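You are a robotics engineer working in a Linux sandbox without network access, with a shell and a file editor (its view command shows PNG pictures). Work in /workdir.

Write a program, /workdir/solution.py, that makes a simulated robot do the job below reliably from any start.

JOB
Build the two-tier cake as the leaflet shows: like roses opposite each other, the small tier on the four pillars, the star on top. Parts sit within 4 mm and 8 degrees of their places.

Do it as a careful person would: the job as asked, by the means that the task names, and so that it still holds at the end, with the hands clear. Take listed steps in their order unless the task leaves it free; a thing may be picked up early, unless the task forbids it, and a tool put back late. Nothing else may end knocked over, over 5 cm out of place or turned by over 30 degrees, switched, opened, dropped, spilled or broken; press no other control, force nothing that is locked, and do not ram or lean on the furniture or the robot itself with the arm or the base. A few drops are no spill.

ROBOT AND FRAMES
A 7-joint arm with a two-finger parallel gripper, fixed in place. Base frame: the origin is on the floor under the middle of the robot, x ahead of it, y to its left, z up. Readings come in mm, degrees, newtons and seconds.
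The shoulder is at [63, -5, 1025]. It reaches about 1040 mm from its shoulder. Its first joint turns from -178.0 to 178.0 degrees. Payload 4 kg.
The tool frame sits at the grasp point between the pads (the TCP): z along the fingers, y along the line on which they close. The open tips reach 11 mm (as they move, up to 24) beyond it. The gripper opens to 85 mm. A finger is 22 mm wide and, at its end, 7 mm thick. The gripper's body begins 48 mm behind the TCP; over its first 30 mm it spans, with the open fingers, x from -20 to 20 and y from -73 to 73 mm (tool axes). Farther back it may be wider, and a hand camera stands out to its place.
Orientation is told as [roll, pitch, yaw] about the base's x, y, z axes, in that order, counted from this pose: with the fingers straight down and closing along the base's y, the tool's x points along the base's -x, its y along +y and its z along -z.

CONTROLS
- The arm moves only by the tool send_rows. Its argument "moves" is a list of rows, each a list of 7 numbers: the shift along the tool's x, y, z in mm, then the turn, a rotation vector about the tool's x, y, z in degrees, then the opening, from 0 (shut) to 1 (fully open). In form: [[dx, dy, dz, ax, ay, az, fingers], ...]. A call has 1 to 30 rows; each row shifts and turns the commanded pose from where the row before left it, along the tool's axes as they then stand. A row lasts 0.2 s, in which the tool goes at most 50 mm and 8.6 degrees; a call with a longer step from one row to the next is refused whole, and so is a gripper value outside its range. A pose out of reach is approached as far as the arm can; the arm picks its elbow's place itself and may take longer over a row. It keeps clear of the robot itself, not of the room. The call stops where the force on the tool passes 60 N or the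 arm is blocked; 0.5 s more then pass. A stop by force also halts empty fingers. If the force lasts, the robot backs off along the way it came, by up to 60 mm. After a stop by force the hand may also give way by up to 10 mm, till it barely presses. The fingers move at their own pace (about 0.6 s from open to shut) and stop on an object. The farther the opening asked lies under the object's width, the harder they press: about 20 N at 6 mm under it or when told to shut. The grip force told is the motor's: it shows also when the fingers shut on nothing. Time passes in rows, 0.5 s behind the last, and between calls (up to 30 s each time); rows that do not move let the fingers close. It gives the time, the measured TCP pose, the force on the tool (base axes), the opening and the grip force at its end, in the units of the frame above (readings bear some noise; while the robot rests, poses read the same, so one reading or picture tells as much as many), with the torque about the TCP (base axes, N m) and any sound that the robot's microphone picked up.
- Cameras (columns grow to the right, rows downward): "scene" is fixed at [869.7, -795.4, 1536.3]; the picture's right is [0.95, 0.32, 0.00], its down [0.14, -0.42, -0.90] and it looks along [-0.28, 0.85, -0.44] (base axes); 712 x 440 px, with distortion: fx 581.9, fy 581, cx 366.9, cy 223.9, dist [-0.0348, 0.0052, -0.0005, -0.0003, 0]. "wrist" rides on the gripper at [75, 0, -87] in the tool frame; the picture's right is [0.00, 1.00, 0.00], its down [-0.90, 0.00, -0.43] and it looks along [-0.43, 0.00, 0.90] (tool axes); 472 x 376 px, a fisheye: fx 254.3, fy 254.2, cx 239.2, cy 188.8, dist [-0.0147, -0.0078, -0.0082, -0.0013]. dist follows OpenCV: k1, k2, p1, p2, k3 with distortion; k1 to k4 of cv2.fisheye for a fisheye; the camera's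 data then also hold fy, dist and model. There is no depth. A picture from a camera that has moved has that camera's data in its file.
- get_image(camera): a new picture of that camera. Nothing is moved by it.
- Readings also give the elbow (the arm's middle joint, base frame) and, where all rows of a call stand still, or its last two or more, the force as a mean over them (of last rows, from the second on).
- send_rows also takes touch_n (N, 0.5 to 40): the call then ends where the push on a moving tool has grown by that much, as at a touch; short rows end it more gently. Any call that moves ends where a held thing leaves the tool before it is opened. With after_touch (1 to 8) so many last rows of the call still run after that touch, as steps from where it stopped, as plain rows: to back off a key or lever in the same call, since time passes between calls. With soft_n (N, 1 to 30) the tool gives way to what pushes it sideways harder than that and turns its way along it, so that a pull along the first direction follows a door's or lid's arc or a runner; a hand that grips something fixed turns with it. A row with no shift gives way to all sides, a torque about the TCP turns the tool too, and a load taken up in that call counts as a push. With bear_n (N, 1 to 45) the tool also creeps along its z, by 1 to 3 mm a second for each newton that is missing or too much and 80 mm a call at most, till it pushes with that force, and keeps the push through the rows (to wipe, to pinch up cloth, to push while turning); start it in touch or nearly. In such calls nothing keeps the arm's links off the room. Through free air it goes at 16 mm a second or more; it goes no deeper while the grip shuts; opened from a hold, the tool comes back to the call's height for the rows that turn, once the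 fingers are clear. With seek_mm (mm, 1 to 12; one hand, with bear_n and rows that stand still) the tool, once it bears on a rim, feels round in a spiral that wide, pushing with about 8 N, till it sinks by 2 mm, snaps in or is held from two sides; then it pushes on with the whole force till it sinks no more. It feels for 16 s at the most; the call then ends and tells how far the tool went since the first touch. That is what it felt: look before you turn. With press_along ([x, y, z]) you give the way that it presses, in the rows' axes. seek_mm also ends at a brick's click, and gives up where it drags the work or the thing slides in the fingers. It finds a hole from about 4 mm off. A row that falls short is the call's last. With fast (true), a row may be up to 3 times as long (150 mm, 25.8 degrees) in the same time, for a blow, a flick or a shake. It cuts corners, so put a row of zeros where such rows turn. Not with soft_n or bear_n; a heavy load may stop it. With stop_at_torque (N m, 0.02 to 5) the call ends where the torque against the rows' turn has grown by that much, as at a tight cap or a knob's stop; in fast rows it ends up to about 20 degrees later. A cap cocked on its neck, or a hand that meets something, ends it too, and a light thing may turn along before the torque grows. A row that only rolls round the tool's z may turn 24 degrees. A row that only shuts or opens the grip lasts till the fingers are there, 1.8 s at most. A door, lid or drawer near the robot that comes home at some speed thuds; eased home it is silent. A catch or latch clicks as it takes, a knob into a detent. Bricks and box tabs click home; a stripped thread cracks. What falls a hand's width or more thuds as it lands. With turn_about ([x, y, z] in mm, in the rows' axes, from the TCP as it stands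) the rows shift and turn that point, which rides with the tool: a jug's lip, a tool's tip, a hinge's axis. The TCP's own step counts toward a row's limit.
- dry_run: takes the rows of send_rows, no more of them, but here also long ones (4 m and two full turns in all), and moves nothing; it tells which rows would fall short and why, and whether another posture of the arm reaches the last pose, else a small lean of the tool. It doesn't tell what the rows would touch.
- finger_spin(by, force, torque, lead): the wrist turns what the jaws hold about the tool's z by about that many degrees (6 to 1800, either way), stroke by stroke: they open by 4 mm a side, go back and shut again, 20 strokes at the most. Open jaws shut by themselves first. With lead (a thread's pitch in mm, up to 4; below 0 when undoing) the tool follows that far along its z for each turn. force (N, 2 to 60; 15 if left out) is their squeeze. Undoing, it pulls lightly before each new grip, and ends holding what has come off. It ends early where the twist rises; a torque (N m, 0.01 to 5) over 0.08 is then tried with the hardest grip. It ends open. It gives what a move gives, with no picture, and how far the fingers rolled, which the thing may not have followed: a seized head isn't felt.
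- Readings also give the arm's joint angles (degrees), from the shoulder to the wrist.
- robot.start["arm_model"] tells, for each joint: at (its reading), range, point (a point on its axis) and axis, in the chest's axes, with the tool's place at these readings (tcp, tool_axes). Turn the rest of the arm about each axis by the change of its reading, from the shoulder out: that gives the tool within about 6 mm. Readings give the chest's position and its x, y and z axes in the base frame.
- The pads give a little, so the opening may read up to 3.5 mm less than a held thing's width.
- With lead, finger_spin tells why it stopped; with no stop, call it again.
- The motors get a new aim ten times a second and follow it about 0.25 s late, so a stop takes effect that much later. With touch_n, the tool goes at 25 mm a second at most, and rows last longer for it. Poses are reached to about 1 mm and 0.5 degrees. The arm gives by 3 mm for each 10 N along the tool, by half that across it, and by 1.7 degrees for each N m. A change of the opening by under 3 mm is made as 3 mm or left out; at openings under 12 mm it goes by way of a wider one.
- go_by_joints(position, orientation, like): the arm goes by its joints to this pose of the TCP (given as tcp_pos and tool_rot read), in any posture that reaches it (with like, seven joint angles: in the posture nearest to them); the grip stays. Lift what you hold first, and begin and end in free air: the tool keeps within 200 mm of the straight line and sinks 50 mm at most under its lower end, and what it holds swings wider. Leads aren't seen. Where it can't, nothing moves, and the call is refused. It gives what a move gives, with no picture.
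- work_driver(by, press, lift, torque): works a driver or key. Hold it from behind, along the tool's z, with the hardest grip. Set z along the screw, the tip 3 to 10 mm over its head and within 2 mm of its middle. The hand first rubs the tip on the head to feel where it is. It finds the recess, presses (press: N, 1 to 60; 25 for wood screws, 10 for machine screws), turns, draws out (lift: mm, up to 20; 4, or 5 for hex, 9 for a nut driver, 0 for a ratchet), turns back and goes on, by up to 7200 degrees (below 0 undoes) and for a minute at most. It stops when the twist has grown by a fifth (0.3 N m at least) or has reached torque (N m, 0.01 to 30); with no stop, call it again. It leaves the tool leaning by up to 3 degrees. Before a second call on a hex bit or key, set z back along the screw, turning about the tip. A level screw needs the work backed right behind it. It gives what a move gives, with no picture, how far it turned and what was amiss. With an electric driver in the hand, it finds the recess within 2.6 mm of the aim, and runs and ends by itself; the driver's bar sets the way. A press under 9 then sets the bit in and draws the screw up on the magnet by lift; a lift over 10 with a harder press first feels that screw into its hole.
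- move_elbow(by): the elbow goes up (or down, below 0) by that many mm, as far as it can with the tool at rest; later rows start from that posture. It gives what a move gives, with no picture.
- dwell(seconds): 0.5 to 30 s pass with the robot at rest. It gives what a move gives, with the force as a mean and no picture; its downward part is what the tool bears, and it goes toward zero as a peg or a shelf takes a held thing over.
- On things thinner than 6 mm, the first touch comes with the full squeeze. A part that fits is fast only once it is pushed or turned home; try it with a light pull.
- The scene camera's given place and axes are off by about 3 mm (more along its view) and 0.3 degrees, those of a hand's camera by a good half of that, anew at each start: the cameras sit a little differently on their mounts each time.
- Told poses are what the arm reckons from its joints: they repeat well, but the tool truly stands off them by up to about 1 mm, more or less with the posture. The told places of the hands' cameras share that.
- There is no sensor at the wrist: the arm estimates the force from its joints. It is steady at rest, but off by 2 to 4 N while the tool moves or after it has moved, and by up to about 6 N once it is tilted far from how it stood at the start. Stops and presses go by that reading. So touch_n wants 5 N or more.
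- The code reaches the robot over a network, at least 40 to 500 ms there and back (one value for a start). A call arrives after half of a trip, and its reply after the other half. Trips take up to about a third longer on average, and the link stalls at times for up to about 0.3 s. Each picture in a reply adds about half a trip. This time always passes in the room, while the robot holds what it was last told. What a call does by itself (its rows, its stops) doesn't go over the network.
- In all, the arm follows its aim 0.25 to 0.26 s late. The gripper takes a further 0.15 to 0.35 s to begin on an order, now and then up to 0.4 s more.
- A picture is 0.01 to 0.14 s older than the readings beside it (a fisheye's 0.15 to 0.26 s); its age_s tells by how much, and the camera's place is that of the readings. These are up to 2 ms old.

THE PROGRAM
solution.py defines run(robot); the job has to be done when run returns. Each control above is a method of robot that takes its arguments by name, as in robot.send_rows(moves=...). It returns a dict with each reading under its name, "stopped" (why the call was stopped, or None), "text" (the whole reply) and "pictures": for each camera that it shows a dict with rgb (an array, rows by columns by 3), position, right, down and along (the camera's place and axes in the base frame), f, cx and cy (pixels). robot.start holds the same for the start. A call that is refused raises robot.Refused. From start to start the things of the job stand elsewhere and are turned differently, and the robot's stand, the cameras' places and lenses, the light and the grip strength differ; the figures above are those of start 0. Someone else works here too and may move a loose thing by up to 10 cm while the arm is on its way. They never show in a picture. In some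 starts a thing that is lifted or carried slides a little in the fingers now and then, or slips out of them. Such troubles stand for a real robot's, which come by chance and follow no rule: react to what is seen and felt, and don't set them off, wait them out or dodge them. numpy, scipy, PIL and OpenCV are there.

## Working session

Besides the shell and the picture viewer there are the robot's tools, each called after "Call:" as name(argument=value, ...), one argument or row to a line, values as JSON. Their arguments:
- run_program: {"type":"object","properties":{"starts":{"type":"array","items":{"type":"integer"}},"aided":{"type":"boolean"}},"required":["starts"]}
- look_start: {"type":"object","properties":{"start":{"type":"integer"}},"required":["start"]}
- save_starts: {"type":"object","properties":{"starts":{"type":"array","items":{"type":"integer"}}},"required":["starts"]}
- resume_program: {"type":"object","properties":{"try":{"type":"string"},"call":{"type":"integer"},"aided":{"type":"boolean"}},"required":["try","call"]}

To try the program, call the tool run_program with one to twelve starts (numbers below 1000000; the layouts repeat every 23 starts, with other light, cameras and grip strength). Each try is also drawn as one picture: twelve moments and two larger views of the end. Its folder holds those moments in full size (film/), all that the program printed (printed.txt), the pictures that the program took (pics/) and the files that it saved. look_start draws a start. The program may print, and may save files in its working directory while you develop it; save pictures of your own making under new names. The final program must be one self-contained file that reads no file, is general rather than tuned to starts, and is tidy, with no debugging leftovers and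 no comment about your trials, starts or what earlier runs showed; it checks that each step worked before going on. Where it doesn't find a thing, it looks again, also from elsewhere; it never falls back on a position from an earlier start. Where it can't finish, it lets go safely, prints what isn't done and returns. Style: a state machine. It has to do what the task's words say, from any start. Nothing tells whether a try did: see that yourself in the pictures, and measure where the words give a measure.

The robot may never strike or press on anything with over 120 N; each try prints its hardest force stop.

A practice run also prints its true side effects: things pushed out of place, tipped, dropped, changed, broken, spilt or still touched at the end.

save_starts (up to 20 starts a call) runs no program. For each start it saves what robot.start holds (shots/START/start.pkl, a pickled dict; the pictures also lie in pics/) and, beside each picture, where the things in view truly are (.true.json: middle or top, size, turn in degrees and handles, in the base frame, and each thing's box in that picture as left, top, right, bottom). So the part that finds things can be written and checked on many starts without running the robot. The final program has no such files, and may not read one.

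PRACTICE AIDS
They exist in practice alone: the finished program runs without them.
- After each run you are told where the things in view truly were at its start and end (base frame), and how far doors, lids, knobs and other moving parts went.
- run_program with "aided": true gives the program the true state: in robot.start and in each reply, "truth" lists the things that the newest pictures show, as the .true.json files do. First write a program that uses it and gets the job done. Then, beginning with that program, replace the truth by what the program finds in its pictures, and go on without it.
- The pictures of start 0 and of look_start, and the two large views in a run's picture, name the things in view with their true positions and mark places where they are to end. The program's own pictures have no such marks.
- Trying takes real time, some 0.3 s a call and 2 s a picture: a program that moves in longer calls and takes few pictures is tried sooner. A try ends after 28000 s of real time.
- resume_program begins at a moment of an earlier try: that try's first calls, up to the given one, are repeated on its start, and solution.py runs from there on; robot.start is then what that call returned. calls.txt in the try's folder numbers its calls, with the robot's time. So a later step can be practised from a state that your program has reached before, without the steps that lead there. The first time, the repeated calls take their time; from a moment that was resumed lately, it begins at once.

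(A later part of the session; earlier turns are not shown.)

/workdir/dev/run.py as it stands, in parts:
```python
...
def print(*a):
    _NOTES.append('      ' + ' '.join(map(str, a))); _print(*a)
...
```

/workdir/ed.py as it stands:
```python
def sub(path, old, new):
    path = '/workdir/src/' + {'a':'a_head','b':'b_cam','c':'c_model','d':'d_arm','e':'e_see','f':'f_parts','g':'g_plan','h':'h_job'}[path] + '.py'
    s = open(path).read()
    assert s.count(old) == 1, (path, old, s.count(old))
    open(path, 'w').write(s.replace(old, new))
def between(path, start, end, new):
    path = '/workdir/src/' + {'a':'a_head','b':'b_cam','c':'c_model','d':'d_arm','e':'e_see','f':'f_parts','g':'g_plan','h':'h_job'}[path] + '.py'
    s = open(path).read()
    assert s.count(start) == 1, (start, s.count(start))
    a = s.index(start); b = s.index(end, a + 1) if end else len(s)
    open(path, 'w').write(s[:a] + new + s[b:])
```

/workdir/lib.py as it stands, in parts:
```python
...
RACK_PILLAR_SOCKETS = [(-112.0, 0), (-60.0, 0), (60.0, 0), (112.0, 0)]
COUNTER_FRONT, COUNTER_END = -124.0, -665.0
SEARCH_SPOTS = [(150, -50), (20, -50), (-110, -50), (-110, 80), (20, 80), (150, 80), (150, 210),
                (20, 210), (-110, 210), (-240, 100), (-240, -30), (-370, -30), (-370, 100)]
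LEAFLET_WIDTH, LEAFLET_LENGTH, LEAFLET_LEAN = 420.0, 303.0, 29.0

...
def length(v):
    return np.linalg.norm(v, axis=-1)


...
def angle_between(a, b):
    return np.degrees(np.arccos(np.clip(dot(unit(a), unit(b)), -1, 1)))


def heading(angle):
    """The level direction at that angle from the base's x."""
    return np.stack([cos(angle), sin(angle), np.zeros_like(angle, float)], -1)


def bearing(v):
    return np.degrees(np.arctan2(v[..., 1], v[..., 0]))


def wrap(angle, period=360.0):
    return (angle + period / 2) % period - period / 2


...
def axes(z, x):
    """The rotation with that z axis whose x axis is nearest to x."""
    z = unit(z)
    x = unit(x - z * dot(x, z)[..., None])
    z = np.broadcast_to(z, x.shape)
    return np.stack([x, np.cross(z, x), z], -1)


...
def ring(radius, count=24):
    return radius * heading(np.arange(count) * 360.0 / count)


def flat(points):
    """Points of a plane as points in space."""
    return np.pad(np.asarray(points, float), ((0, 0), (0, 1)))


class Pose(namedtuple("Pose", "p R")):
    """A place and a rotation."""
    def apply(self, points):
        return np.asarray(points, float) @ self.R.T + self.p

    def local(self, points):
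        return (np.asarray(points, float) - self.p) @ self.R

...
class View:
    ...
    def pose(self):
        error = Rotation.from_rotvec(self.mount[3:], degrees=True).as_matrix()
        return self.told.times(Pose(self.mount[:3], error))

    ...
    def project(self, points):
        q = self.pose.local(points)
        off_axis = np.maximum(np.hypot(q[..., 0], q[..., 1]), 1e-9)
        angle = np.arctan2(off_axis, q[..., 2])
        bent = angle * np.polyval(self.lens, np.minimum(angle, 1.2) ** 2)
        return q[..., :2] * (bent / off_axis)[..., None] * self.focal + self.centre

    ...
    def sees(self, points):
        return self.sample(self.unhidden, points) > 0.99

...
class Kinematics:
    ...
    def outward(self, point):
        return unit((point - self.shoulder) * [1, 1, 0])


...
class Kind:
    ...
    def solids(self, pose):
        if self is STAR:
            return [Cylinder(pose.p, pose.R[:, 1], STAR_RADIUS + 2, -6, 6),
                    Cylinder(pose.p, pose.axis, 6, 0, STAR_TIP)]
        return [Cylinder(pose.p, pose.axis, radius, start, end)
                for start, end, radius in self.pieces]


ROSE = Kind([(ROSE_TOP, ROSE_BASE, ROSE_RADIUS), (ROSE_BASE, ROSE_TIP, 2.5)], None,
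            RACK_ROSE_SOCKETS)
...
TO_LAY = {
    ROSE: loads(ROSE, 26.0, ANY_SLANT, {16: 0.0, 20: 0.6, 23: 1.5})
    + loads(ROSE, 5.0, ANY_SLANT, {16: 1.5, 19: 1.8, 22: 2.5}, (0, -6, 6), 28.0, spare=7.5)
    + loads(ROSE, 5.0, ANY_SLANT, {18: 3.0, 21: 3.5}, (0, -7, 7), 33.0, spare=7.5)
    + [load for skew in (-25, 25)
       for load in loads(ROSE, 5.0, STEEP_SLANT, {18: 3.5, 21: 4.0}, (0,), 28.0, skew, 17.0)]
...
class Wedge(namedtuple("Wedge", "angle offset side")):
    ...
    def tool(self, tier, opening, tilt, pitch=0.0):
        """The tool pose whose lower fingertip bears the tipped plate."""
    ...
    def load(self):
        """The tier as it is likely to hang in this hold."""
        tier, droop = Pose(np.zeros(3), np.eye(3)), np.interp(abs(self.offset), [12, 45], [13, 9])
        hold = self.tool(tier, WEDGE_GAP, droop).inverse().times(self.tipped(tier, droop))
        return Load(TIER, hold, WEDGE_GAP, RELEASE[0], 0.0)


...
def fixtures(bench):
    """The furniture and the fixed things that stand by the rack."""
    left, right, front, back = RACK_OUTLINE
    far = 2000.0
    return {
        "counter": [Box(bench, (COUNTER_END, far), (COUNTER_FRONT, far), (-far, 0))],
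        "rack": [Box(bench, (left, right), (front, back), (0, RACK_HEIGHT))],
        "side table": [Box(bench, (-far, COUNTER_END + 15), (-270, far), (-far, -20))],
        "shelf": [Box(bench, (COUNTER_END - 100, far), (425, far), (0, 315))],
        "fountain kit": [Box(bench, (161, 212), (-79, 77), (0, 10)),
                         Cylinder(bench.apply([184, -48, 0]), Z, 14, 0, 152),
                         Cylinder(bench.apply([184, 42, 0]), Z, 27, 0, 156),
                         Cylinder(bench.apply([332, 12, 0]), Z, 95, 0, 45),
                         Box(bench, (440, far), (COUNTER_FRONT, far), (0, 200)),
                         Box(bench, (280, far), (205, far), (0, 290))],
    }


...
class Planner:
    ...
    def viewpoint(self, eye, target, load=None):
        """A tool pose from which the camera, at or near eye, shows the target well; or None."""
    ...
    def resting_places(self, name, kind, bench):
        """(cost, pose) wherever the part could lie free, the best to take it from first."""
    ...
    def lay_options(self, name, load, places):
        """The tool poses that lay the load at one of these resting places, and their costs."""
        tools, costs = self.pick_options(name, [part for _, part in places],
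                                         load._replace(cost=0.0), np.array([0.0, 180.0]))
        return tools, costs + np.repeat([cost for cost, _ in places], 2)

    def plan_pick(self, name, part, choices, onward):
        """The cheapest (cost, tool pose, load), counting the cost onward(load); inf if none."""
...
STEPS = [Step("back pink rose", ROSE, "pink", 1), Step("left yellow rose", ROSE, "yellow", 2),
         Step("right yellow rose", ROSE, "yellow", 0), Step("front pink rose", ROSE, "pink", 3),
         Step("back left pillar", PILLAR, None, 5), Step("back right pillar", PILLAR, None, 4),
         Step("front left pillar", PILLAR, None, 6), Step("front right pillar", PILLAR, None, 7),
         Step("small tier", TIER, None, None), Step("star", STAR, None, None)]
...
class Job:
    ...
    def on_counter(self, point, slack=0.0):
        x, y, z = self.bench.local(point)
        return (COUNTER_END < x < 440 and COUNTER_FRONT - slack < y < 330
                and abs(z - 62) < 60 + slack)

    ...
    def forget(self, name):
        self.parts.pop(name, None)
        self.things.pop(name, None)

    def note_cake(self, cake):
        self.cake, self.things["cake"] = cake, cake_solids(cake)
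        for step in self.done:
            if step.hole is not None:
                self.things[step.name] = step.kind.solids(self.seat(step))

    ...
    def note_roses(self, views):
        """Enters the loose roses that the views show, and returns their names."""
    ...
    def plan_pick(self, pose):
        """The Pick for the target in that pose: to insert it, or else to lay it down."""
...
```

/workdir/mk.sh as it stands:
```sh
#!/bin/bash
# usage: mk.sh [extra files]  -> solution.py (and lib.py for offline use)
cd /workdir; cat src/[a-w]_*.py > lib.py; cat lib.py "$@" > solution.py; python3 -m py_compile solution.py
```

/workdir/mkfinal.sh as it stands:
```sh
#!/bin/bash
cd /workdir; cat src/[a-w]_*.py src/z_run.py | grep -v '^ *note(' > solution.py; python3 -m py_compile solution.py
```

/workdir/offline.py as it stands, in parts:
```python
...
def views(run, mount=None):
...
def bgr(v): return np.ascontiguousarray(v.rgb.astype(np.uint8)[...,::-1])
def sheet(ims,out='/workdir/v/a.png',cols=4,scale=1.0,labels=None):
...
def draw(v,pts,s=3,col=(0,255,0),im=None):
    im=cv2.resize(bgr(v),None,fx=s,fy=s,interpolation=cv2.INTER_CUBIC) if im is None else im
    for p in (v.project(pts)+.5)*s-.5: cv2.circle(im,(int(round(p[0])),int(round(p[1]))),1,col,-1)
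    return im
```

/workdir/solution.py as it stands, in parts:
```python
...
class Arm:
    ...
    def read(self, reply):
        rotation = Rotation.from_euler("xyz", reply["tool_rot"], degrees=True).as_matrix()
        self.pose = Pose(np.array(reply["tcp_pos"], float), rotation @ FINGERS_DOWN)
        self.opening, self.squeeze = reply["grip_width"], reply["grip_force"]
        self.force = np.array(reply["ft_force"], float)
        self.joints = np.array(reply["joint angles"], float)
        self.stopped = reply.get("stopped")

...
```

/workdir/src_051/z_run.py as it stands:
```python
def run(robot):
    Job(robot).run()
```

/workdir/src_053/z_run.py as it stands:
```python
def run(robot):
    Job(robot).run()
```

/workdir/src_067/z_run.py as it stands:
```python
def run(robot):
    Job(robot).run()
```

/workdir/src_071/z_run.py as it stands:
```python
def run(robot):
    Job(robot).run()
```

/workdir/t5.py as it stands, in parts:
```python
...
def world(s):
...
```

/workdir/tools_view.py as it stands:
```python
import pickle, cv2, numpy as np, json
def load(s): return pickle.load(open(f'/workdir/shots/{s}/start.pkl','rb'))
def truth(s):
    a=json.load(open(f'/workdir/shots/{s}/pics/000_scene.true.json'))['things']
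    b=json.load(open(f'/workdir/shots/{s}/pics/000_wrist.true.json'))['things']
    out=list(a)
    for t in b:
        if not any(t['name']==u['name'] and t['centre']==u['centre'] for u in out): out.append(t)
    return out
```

```bash
cd /workdir && cat offline.py | head -40; cat > t66.py <<'EOF'
from offline import *
import pickle, glob
from PIL import Image
L=sum([pickle.load(open(f,'rb')) for f in sorted(glob.glob('runs/071_start86/views*.pkl'))],[])
P=np.array([1003,225,863.]); best=[]
for i,d in enumerate(L[:100]):
    v=mkview(d) if 'mkview' in globals() else None
    if v is None: break
    if i>24 and v.sees(P[None])[0]: best.append((length(v.eye-P),i,v.project(P[None])[0]))
best.sort(key=lambda b:b[0]); print([(round(a),i,p.round()) for a,i,p in best[:8]])
EOF
python3 t66.py
```

```text
import pickle, glob, json, numpy as np, cv2
import lib
from lib import *
np.set_printoptions(precision=1, suppress=True, linewidth=200)
def views(run, mount=None):
    if not run.startswith('runs'): run=(glob.glob('/workdir/runs/%s_*'%run)+glob.glob('/workdir/runs/%s'%run))[0]
    L=sum([pickle.load(open(f,'rb')) for f in sorted(glob.glob(run+'/views*.pkl'))],[]); out=[]
    for n,d in enumerate(L):
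        v=View.__new__(View); v.rgb=d['rgb'].astype(np.float32); v.told=Pose(*d['told']); v.tool=Pose(*d['tool']); v.opening=d['opening']
        v.focal,v.centre,v.lens=d['focal'],d['centre'],d['lens']; v.mount=d['mount'] if mount is None else mount; v.tag=d['tag']; v.tints={}; v.n=n; v.call=d['call']; v.last=d['last']; v.hold=d.get('hold') and Pose(*d['hold']); v.step=d.get('step')
        t=d['truth']; v.truth=t['things'] if isinstance(t,dict) else t
        out.append(v)
    return out
def bgr(v): return np.ascontiguousarray(v.rgb.astype(np.uint8)[...,::-1])
def sheet(ims,out='/workdir/v/a.png',cols=4,scale=1.0,labels=None):
    ims=[cv2.resize(i,None,fx=scale,fy=scale,interpolation=cv2.INTER_CUBIC if scale>1 else cv2.INTER_AREA) for i in ims]
    ims=[i if i.ndim==3 else cv2.cvtColor(i,cv2.COLOR_GRAY2BGR) for i in ims]
    if labels:
        for i,l in zip(ims,labels): cv2.putText(i,str(l),(3,13),0,.45,(0,0,0),3); cv2.putText(i,str(l),(3,13),0,.45,(0,255,0),1)
    h=max(i.shape[0] for i in ims); w=max(i.shape[1] for i in ims)
    ims=[cv2.copyMakeBorder(i,0,h-i.shape[0],0,w-i.shape[1],0) for i in ims]
    while len(ims)%cols: ims.append(np.zeros_like(ims[0]))
    cv2.imwrite(out,np.vstack([np.hstack(ims[i:i+cols]) for i in range(0,len(ims),cols)]))
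def crop(v,pt,r=40,im=None):
    c=v.project(np.array(pt,float)) if len(pt)==3 else pt
    return cv2.getRectSubPix(bgr(v) if im is None else im,(2*r+1,2*r+1),(round(float(c[0])),round(float(c[1]))))
def picview(path, mount, opening):
    """A view from a saved picture and its json."""
    d=json.load(open(path[:-4]+'.json')); d['rgb']=cv2.imread(path)[...,::-1]
    v=View(d,None,opening,np.array(mount,float))
    cam=Pose(np.array([75.,0,-87]),np.column_stack([[0,1,0],unit([-.9,0,-.43]),unit([-.43,0,.9])]))
    V0=views('012')[0]; cam=V0.tool.inverse().times(V0.told)
    v.tool=v.told.times(cam.inverse()); return v
def draw(v,pts,s=3,col=(0,255,0),im=None):
    im=cv2.resize(bgr(v),None,fx=s,fy=s,interpolation=cv2.INTER_CUBIC) if im is None else im
    for p in (v.project(pts)+.5)*s-.5: cv2.circle(im,(int(round(p[0])),int(round(p[1]))),1,col,-1)
    return im
[]
```

```bash
cd /workdir && cat > t66.py <<'EOF'
from offline import *
V=views('071_start86'); P=np.array([1003,225,863.])
best=sorted([(length(v.eye-P),v.n) for v in V[25:] if v.sees(P[None])[0]])
print([(round(a),i) for a,i in best[:14]])
ns=[n for _,n in best[:14:3]][:4]
sheet([draw(V[n],P+ring(20,30),s=1) for n in ns],cols=2,scale=1.3,labels=ns)
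EOF
python3 t66.py; sed -n '/^def find_heads/,/^def lying_rose/p' src/f_parts.py src/e_see.py | head -90
```

```text
[(336, 171), (337, 132), (337, 93), (338, 54), (363, 39), (366, 184), (367, 145), (367, 106), (367, 67), (368, 27), (371, 37), (405, 28), (407, 172), (407, 133)]
def find_heads(views, colour, plausible):
    """The places of the rose heads of that colour, the best seen first.

    plausible(place, slack) tells whether a head could be that near to the place."""
    sights = [(view, head_rays(view, colour)) for view in views]
    tried, heads = [], []
    for (one, rays_one), (other, rays_other) in itertools.combinations(sights, 2):
        for rays in itertools.product(rays_one, rays_other):
            point, miss = intersect([one.eye, other.eye], rays)
            if miss > 5 or not plausible(point, 25.0) or any(length(point - p) < 9 for p in tried):
                continue
            tried.append(point)
            found = locate_head(views, colour, point)
            if found and plausible(found[0], 2.0):
                heads.append(found)
                tried.append(found[0])
    result = []
    for place, _ in sorted(heads, key=lambda head: -len(head[1])):
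        if all(length(place - other) > 18 for other in result):
            result.append(place)
    return result


def stem_axis(views, head, allowed):
    """The allowed direction from the head's middle to the stem's tip; None if no stem shows."""
    along = np.arange(14.0, ROSE_TIP + 8, 2.0)
    weights = np.where(along < ROSE_TIP - 3, 1.0, np.where(along > ROSE_TIP + 1, -1.5, 0.0))
    greens = [cv2.GaussianBlur(tint(view, "green"), (0, 0), 1.2 * view.scale(head))
              for view in views]

    def scores(directions):
        points = head + directions[:, None] * along[:, None]
        total = sum(view.sample(green, points) @ weights / (weights > 0).sum()
                    for view, green in zip(views, greens))
        return np.where(allowed(directions), total / len(views), -99)

    rises = np.linspace(-1, 1, 2000)
    directions = heading(np.arange(2000) * 137.508) * np.sqrt(1 - rises ** 2)[:, None] \
        + rises[:, None] * Z
    best = directions[scores(directions).argmax()]
    grid = flat(list(itertools.product(np.linspace(-0.12, 0.12, 17), repeat=2)))
    directions = unit(best + grid @ axes(best, np.array([0.6, 0.8, 0.1])).T)
    values = scores(directions)
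    return directions[values.argmax()] if values.max() > 4 else None


def stem_marks(view, rose):
    """Lines of sight to the stem's middle near the guess, and to its tip (or None)."""
    sight = unit(rose.p - view.eye)
    slant = length(np.cross(sight, rose.axis))
    across, green = unit(np.cross(sight, rose.axis)), tint(view, "green")
    clear = (ROSE_RADIUS + 3) / max(slant, 0.01) if dot(sight, rose.axis) > -0.3 else 17.0
    offsets, marks, levels = np.arange(-8, 8.1, 0.4), [], []
    for along in np.arange(clear, ROSE_TIP - 3, 2.0):
        points = rose.p + along * rose.axis + offsets[:, None] * across
        amount = view.sample(green, points)
        labels = ndimage.label(amount > 0.6 * amount.max())[0]
        run = labels == labels[amount.argmax()]
        if amount.max() > 8 and not run[0] and not run[-1] and run.sum() < 20:
            marks.append(points[run].mean(0))
            levels.append(amount.max())
    marks = [mark for mark, level in zip(marks, levels) if level > 0.5 * np.median(levels)]
    if len(marks) < 2:
        return [], None
    onward = unit(marks[-1] - marks[0]) if len(marks) > 4 else rose.axis
    points = np.mean(marks[-3:], axis=0) + np.arange(0, 24, 0.25)[:, None] * onward
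    fades = view.sample(green, points) < 0.35 * np.median(levels)
    tip = points[fades.argmax()] if fades.any() and view.sees(points[fades.argmax()]) else None
    return unit(np.array(marks) - view.eye), None if tip is None else unit(tip - view.eye)


def stem_misses(rose, eye, stem, tip):
    """How far the rose's stem and tip lie off these lines of sight, in units of their doubt."""
    if len(stem):
        yield stem @ unit(np.cross(rose.p - eye, rose.axis)) * length(rose.p - eye) / 0.5
    if tip is not None:
        yield np.cross(tip, rose.apply((ROSE_TIP - 0.5) * Z) - eye) / 0.4


def moved(part, change):
    """The part shifted by change[:3] and turned about its own axes by change[3:]."""
    swing = Rotation.from_rotvec([*change, 0][3:6], degrees=True).as_matrix()
    return Pose(part.p + change[:3], part.R @ swing)


def fit_rose(views, colour, guess, doubt):
    """The rose's pose from its head and stem; doubt is the guess's, in mm and degrees.

    Returns the pose and the number of views that show the tip."""
    rose, change = guess, np.zeros(5)
```

View /workdir/v/a.png

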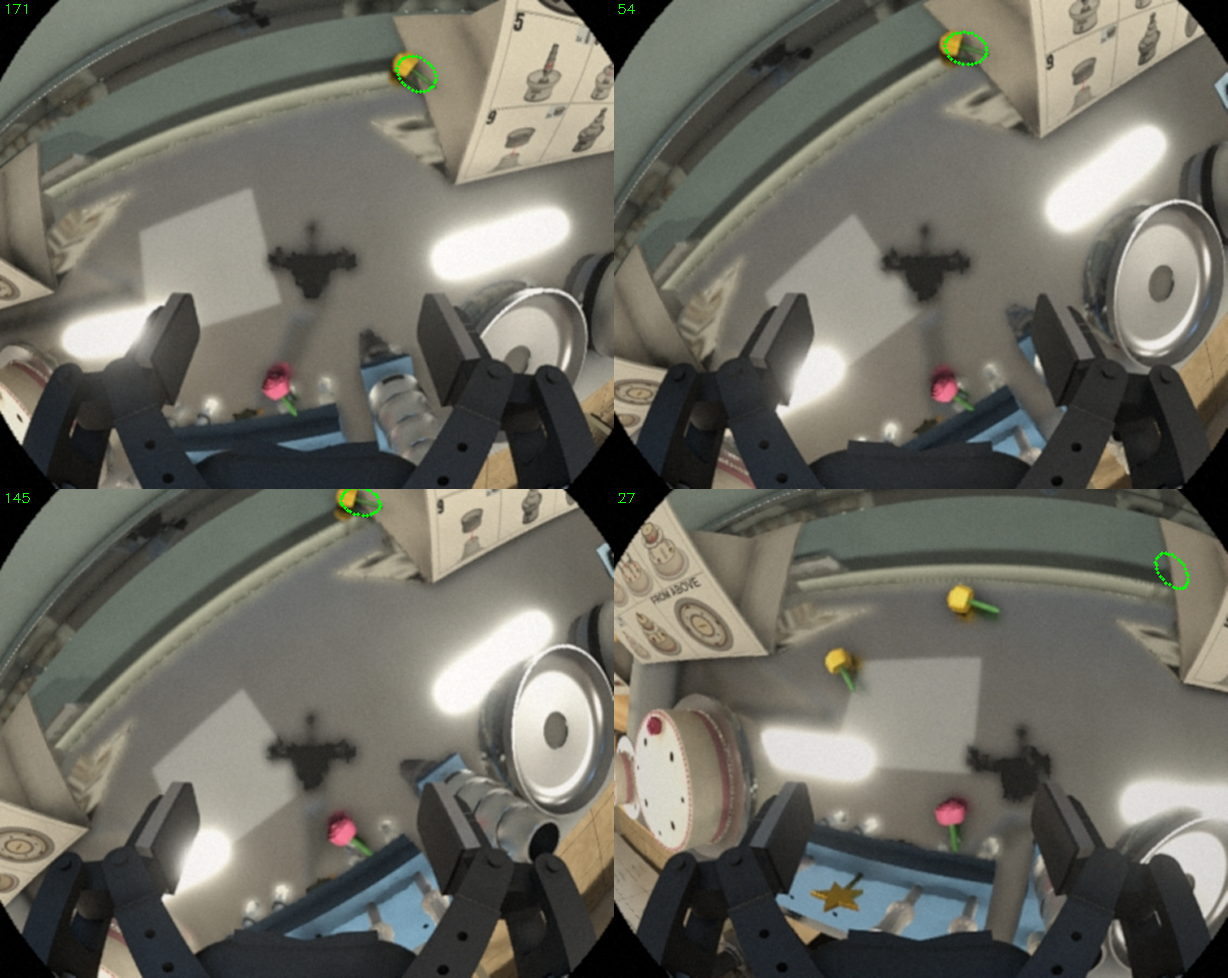

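```bash
cd /workdir && grep -v '^ *\(tilt\|score\|seated\|depth\|stem\|call .*force on\)' runs/051_start67/notes.txt | cut -c1-150 | sed -n 18,60p; echo; grep -h "/pick" runs/05[1-3]_*/notes.txt runs/071_*/notes.txt | grep rose | grep hold | sed -e 's/.*hold \[//' | python3 -c "
import sys,re,collections
C=collections.Counter()
for l in sys.stdin:
    p=[float(x) for x in l.split(']')[0].split()]; ax=eval(l.split('ax ')[1].split(' w')[0]); w=float(l.split(' w ')[1])
    kind='stem' if w<9 else 'ends' if abs(ax[1])>0.8 else 'insert' if ax[2]>0.79 and p[2] in (15,19) else 'sides'
    C[kind, p[2] if kind!='stem' else 0]+=1
print(sorted(C.items()))"
```

```text
left yellow rose/recover c128 v27-27 cpu0 t220.4 
left yellow rose/choose c131 v27-27 cpu0 t220.4 
left yellow rose/find c131 v27-30 cpu1 t237.1 [68.7 32.1 13.3] tilt 72
      cost 16.9
left yellow rose/pick c144 v30-30 cpu17 t262.2 
      left yellow rose: no clear way to the next pose
left yellow rose/recover c148 v30-30 cpu0 t263.9 
left yellow rose/choose c149 v30-30 cpu0 t263.9 
left yellow rose/find c149 v30-33 cpu1 t281.6 [68.2 32.6 13.3] tilt 70
      cost 13.2
left yellow rose/pick c162 v33-33 cpu22 t309.6 
      left yellow rose: no clear way to the next pose
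left yellow rose/recover c166 v33-33 cpu0 t311.6 
left yellow rose/choose c167 v33-33 cpu0 t311.6 
left yellow rose/find c167 v33-36 cpu1 t326.1 [68.4 32.  13.3] tilt 70
      cost 16.7
left yellow rose/pick c180 v36-37 cpu22 t361.5 
      left yellow rose: the fingers shut to 16.5 mm
left yellow rose/recover c188 v37-37 cpu0 t366.4 
left yellow rose/choose c191 v37-37 cpu0 t366.4 
left yellow rose/find c191 v37-40 cpu1 t383.0 [72.8 32.6 13.3] tilt 70
left yellow rose/pick c204 v40-40 cpu19 t383.0 
left yellow rose/push c204 v40-41 cpu0 t417.6 
left yellow rose/choose c213 v41-41 cpu0 t417.6 
left yellow rose/find c213 v41-44 cpu1 t435.1 [85.8 31.3 13.3] tilt 71
left yellow rose/pick c226 v44-44 cpu19 t435.1 
      left yellow rose: the part can not be reached
left yellow rose/recover c226 v44-44 cpu0 t456.5 
left yellow rose/choose c227 v44-44 cpu0 t456.5 
left yellow rose/find c227 v44-47 cpu1 t473.2 [145.  173.3  13.3] tilt 92
      cost 5.2
left yellow rose/pick c240 v47-48 cpu11 t500.5 hold [-27.    0.   14.8] ax [0.97, 0.0, 0.26] w 5.1
         call 251 stopped in row 10: the held thing left the tool; the commanded pose is [] [-1.3, -0.2, 1.8]
left yellow rose/lay c249 v48-48 cpu1 t504.2 hold [-27.    0.   14.8] ax [0.97, 0.0, 0.26] w 0.0
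      left yellow rose: the arm did not arrive (stopped in row 10: the held thing left the tool; the commanded pose is now the measured one)
left yellow rose/recover c251 v48-48 cpu0 t505.5 
left yellow rose/choose c252 v48-48 cpu0 t505.5 
left yellow rose/find c252 v48-55 cpu2 t540.7 [86.8 30.5 13.3] tilt 74
      cost 10.0
left yellow rose/pick c281 v55-56 cpu20 t577.5 hold [-31.9   0.   12.5] ax [0.97, 0.0, 0.26] w 5.1
left yellow rose/lay c290 v56-56 cpu3 t577.5 hold [-31.9   0.   12.5] ax [0.97, 0.0, 0.26] w 5.1
      left yellow rose: no clear way up
left yellow rose/recover c290 v56-56 cpu3 t583.8 hold [-31.9   0.   12.5] ax [0.97, 0.0, 0.26] w 5.1

[(('ends', 28.0), 7), (('insert', 19.0), 143), (('sides', 16.0), 66), (('sides', 19.0), 8), (('sides', 20.0), 37), (('sides', 23.0), 8), (('stem', 0), 21)]
```

```bash
cd /workdir && cat > t67.py <<'EOF'
from offline import *
V=views('071_start86'); J=pickle.load(open('runs/071_start86/job.pkl','rb')); B=Pose(*J['bench'])
ims=[]
for n in (27,54):
    v=V[n]; im=cv2.resize(bgr(v),None,fx=2.6,fy=2.6,interpolation=cv2.INTER_CUBIC)
    for (y,z),col in (((330,0),(0,255,0)),((350,0),(0,0,255)),((425,0),(255,0,0))):
        pts=B.apply([[x,y,z] for x in range(-60,260,20)]); pts=pts[v.sees(pts)]
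        if len(pts): draw(v,pts,2.6,col,im)
    ims.append(im[:400]); print(B.local(v.eye))
sheet(ims,cols=1)
EOF
python3 t67.py
```

```text
[131.8 155.9 298.2]
[151.2 208.5 298.5]
```

View /workdir/v/a.png

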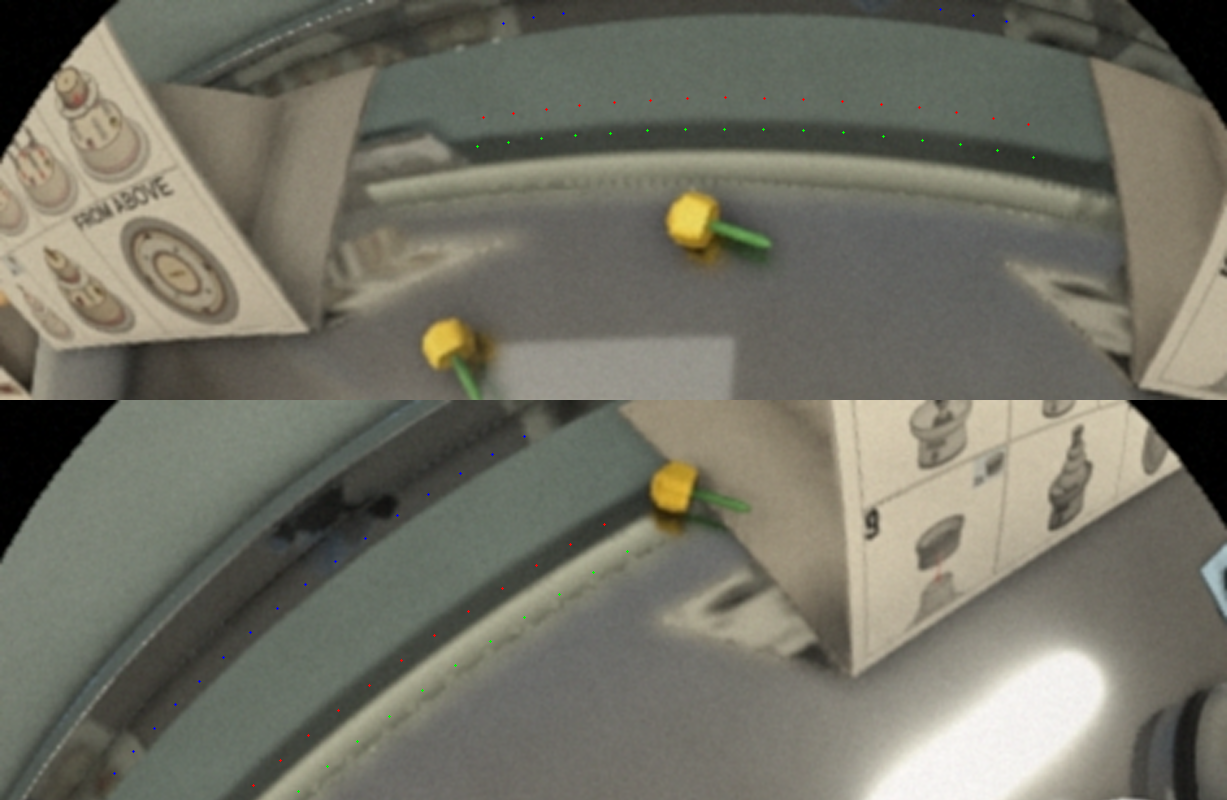

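```bash
cd /workdir && python3 - <<'EOF'
from ed import *
sub('g', "ANY_SLANT, {16: 0.0, 20: 0.6, 23: 1.5})", "ANY_SLANT, {16: 0.0, 18: 0.55, 20: 0.9, 23: 1.7})")
sub('a', "COUNTER_FRONT, COUNTER_END = -124.0, -665.0", "COUNTER_FRONT, COUNTER_BACK, COUNTER_END = -124.0, 425.0, -665.0")
sub('g', "(COUNTER_END - 100, far), (425, far), (0, 315))]", "(COUNTER_END - 100, far), (COUNTER_BACK, far), (0, 315))]")
sub('h', "COUNTER_FRONT - slack < y < 330", "COUNTER_FRONT - slack < y < COUNTER_BACK")
EOF
./mk.sh; cat > t68.py <<'EOF'
from t5 import *
rng=np.random.default_rng(1)
for s in map(int,sys.argv[1:]):
    P,B,cake,tier,R=world(s)
    for x,y in ((-20,350),(110,350),(230,350),(-20,405),(110,405),(230,405),(250,250)):
        a=rng.uniform(0,360); r=Pose(B.apply([x,y,13.3]),axes(heading(a),Z)); n='rx'; P.things[n]=ROSE.solids(r); t0=time.time()
        eyes=r.p+230*Z+80*heading(bearing(P.kinematics.outward(r.p))+60+np.arange(3)*120.)
        nv=sum(P.viewpoint(e,r.p) is not None for e in eyes)
        places=P.resting_places(n,ROSE,B)
        pl=P.plan_pick(n,r,TO_LAY[ROSE],lambda l:P.lay_options(n,l,places[:12]+places[12::8])[1].min())
        print(s,(x,y),'a%d'%wrap(a+45),'reach %d'%length(r.p-P.kinematics.shoulder),'views',nv,'cost %.1f'%pl[0], pl[2] and (pl[2].width,round(angle_between(pl[1].axis,-Z))),'t%.0f'%(time.time()-t0),flush=True)
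EOF
(python3 t68.py 17 > o1.txt &  python3 t68.py 5 > o2.txt; wait); cat o1.txt o2.txt
```

```text
17 (-20, 350) a-130 reach 882 views 3 cost 12.4 (20, 48) t10
17 (110, 350) a27 reach 921 views 3 cost 5.9 (5.0, 47) t9
17 (230, 350) a96 reach 971 views 3 cost 9.3 (20, 66) t8
17 (-20, 405) a26 reach 935 views 2 cost 9.5 (20, 60) t8
17 (110, 405) a157 reach 971 views 3 cost 8.7 (20, 57) t10
17 (230, 405) a-162 reach 1019 views 2 cost 14.8 (5.0, 56) t8
17 (250, 250) a-17 reach 896 views 3 cost 8.5 (20, 39) t10
5 (-20, 350) a-130 reach 787 views 3 cost 5.2 (5.0, 35) t10
5 (110, 350) a27 reach 830 views 3 cost 3.0 (26.0, 30) t7
5 (230, 350) a96 reach 885 views 3 cost 5.6 (5.0, 36) t10
5 (-20, 405) a26 reach 839 views 3 cost 8.1 (20, 60) t11
5 (110, 405) a157 reach 880 views 3 cost 8.5 (20, 39) t12
5 (230, 405) a-162 reach 932 views 3 cost 6.7 (5.0, 38) t10
5 (250, 250) a-17 reach 814 views 3 cost 4.5 (26.0, 21) t9
```

```bash
cd /workdir && cat > t69.py <<'EOF'
from t5 import *
run=sys.argv[1]; s=int(run.split('start')[1])%23
V=views(run); J=pickle.load(open('runs/%s/job.pkl'%run,'rb'))
P,B,cake,tier,R=world(s)
for k in list(P.things):
    if k[0]=='r' and k!='rack': del P.things[k]
job=Job.__new__(Job); job.arm=P.arm; job.planner=P; job.things=P.things; job.done=STEPS[:2]; job.bench=Pose(*J['bench']); job.parts={}; job.names=(f'part {n}' for n in itertools.count())
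job.note_cake(Pose(*J['cake'])); job.step=STEPS[2]; job.layings=0; job.misses=[]
for a in (48,61,74,87):
    job.parts.clear(); names=job.note_roses(V[a:a+13])
    print(a,[(job.parts[n].colour,job.bench.local(job.parts[n].pose.p),round(bearing(job.parts[n].pose.axis)+45)) for n in names])
    for n in names:
        if job.parts[n].colour=='yellow' and a<62:
            job.target=n; pl=job.plan_pick(job.parts[n].pose); print('  cost',pl.cost,pl.load and pl.load.width, pl.tool and angle_between(pl.tool.axis,-Z))
            r=job.parts[n].pose; eyes=r.p+230*Z+80*heading(bearing(P.kinematics.outward(r.p))+60+np.arange(3)*120.)
            print('  views',sum(P.viewpoint(e,r.p) is not None for e in eyes))
    for n in names: job.forget(n)
EOF
python3 t69.py 071_start86
```

```text
48 [('pink', array([78.4, 78.6, 13.3]), -76)]
61 [('pink', array([78.5, 77.6, 13.5]), -76)]
74 [('pink', array([78.3, 78.1, 13.3]), -77)]
87 [('pink', array([78. , 78.4, 13.4]), -76), ('yellow', array([275.3, 344.4,  13.3]), -57)]
```

```bash
cd /workdir && python3 - <<'EOF'
from ed import *
sub('a', """(150, 210),
                (20, 210), (-110, 210), (-240, 100), (-240, -30), (-370, -30), (-370, 100)]""", """(150, 210),
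                (180, 310), (20, 310), (20, 210), (-110, 210), (-240, 100), (-240, -30),
                (-370, -30), (-370, 100)]""")
EOF
./mk.sh; sed -i 's/for a in (48,61,74,87)/for a in (87,)/; s/ and a<62//' t69.py; python3 t69.py 071_start86; cat > t70.py <<'EOF'
from t5 import *
for s in (17,5,4,0):
    P,B,cake,tier,R=world(s)
    print(s,[[int(P.viewpoint(q+300*Z,q) is not None) for q in B.apply(flat(np.array(SEARCH_SPOTS)-sh))] for sh in (0,)])
EOF
python3 t70.py
```

```text
87 [('pink', array([78. , 78.4, 13.4]), -76), ('yellow', array([275.3, 344.4,  13.3]), -57)]
  cost inf None None
  views 2
17 [[1, 1, 1, 1, 1, 1, 1, 1, 1, 1, 1, 1, 1, 1, 1]]
5 [[1, 1, 1, 1, 1, 1, 1, 1, 1, 1, 1, 1, 1, 1, 1]]
4 [[1, 1, 1, 1, 1, 1, 1, 1, 1, 1, 1, 1, 1, 1, 1]]
0 [[1, 1, 1, 1, 1, 1, 1, 1, 1, 1, 1, 1, 1, 1, 1]]
```

```bash
cd /workdir && ./mkfinal.sh && awk 'length>100' solution.py; grep -n -i -E 'note\(|truth|debug|trial [0-9]|start [0-9]|earlier run|open\(|pickle' solution.py | grep -v 'self.note(\|def note(' ; python3 - <<'EOF'
import re,ast
s=open('/workdir/solution.py').read(); t=ast.parse(s)
names=set()
for n in ast.walk(t):
    if isinstance(n,(ast.FunctionDef,ast.ClassDef)): names.add(n.name)
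for n in t.body:
    if isinstance(n,ast.Assign):
        for m in ast.walk(n.targets[0]):
            if isinstance(m,ast.Name): names.add(m.id)
print([n for n in names if len(re.findall(r'\b%s\b'%n,s))<2])
EOF
cp solution.py final_072.py; rm -rf src_072; cp -r src src_072
```

```text
['check', 'lift_tier', 'recover', 'nudge_tier', 'finish', 'reach_tier', 'check_tier', 'centre_tier', 'choose', 'set_tier', 'pick']
```

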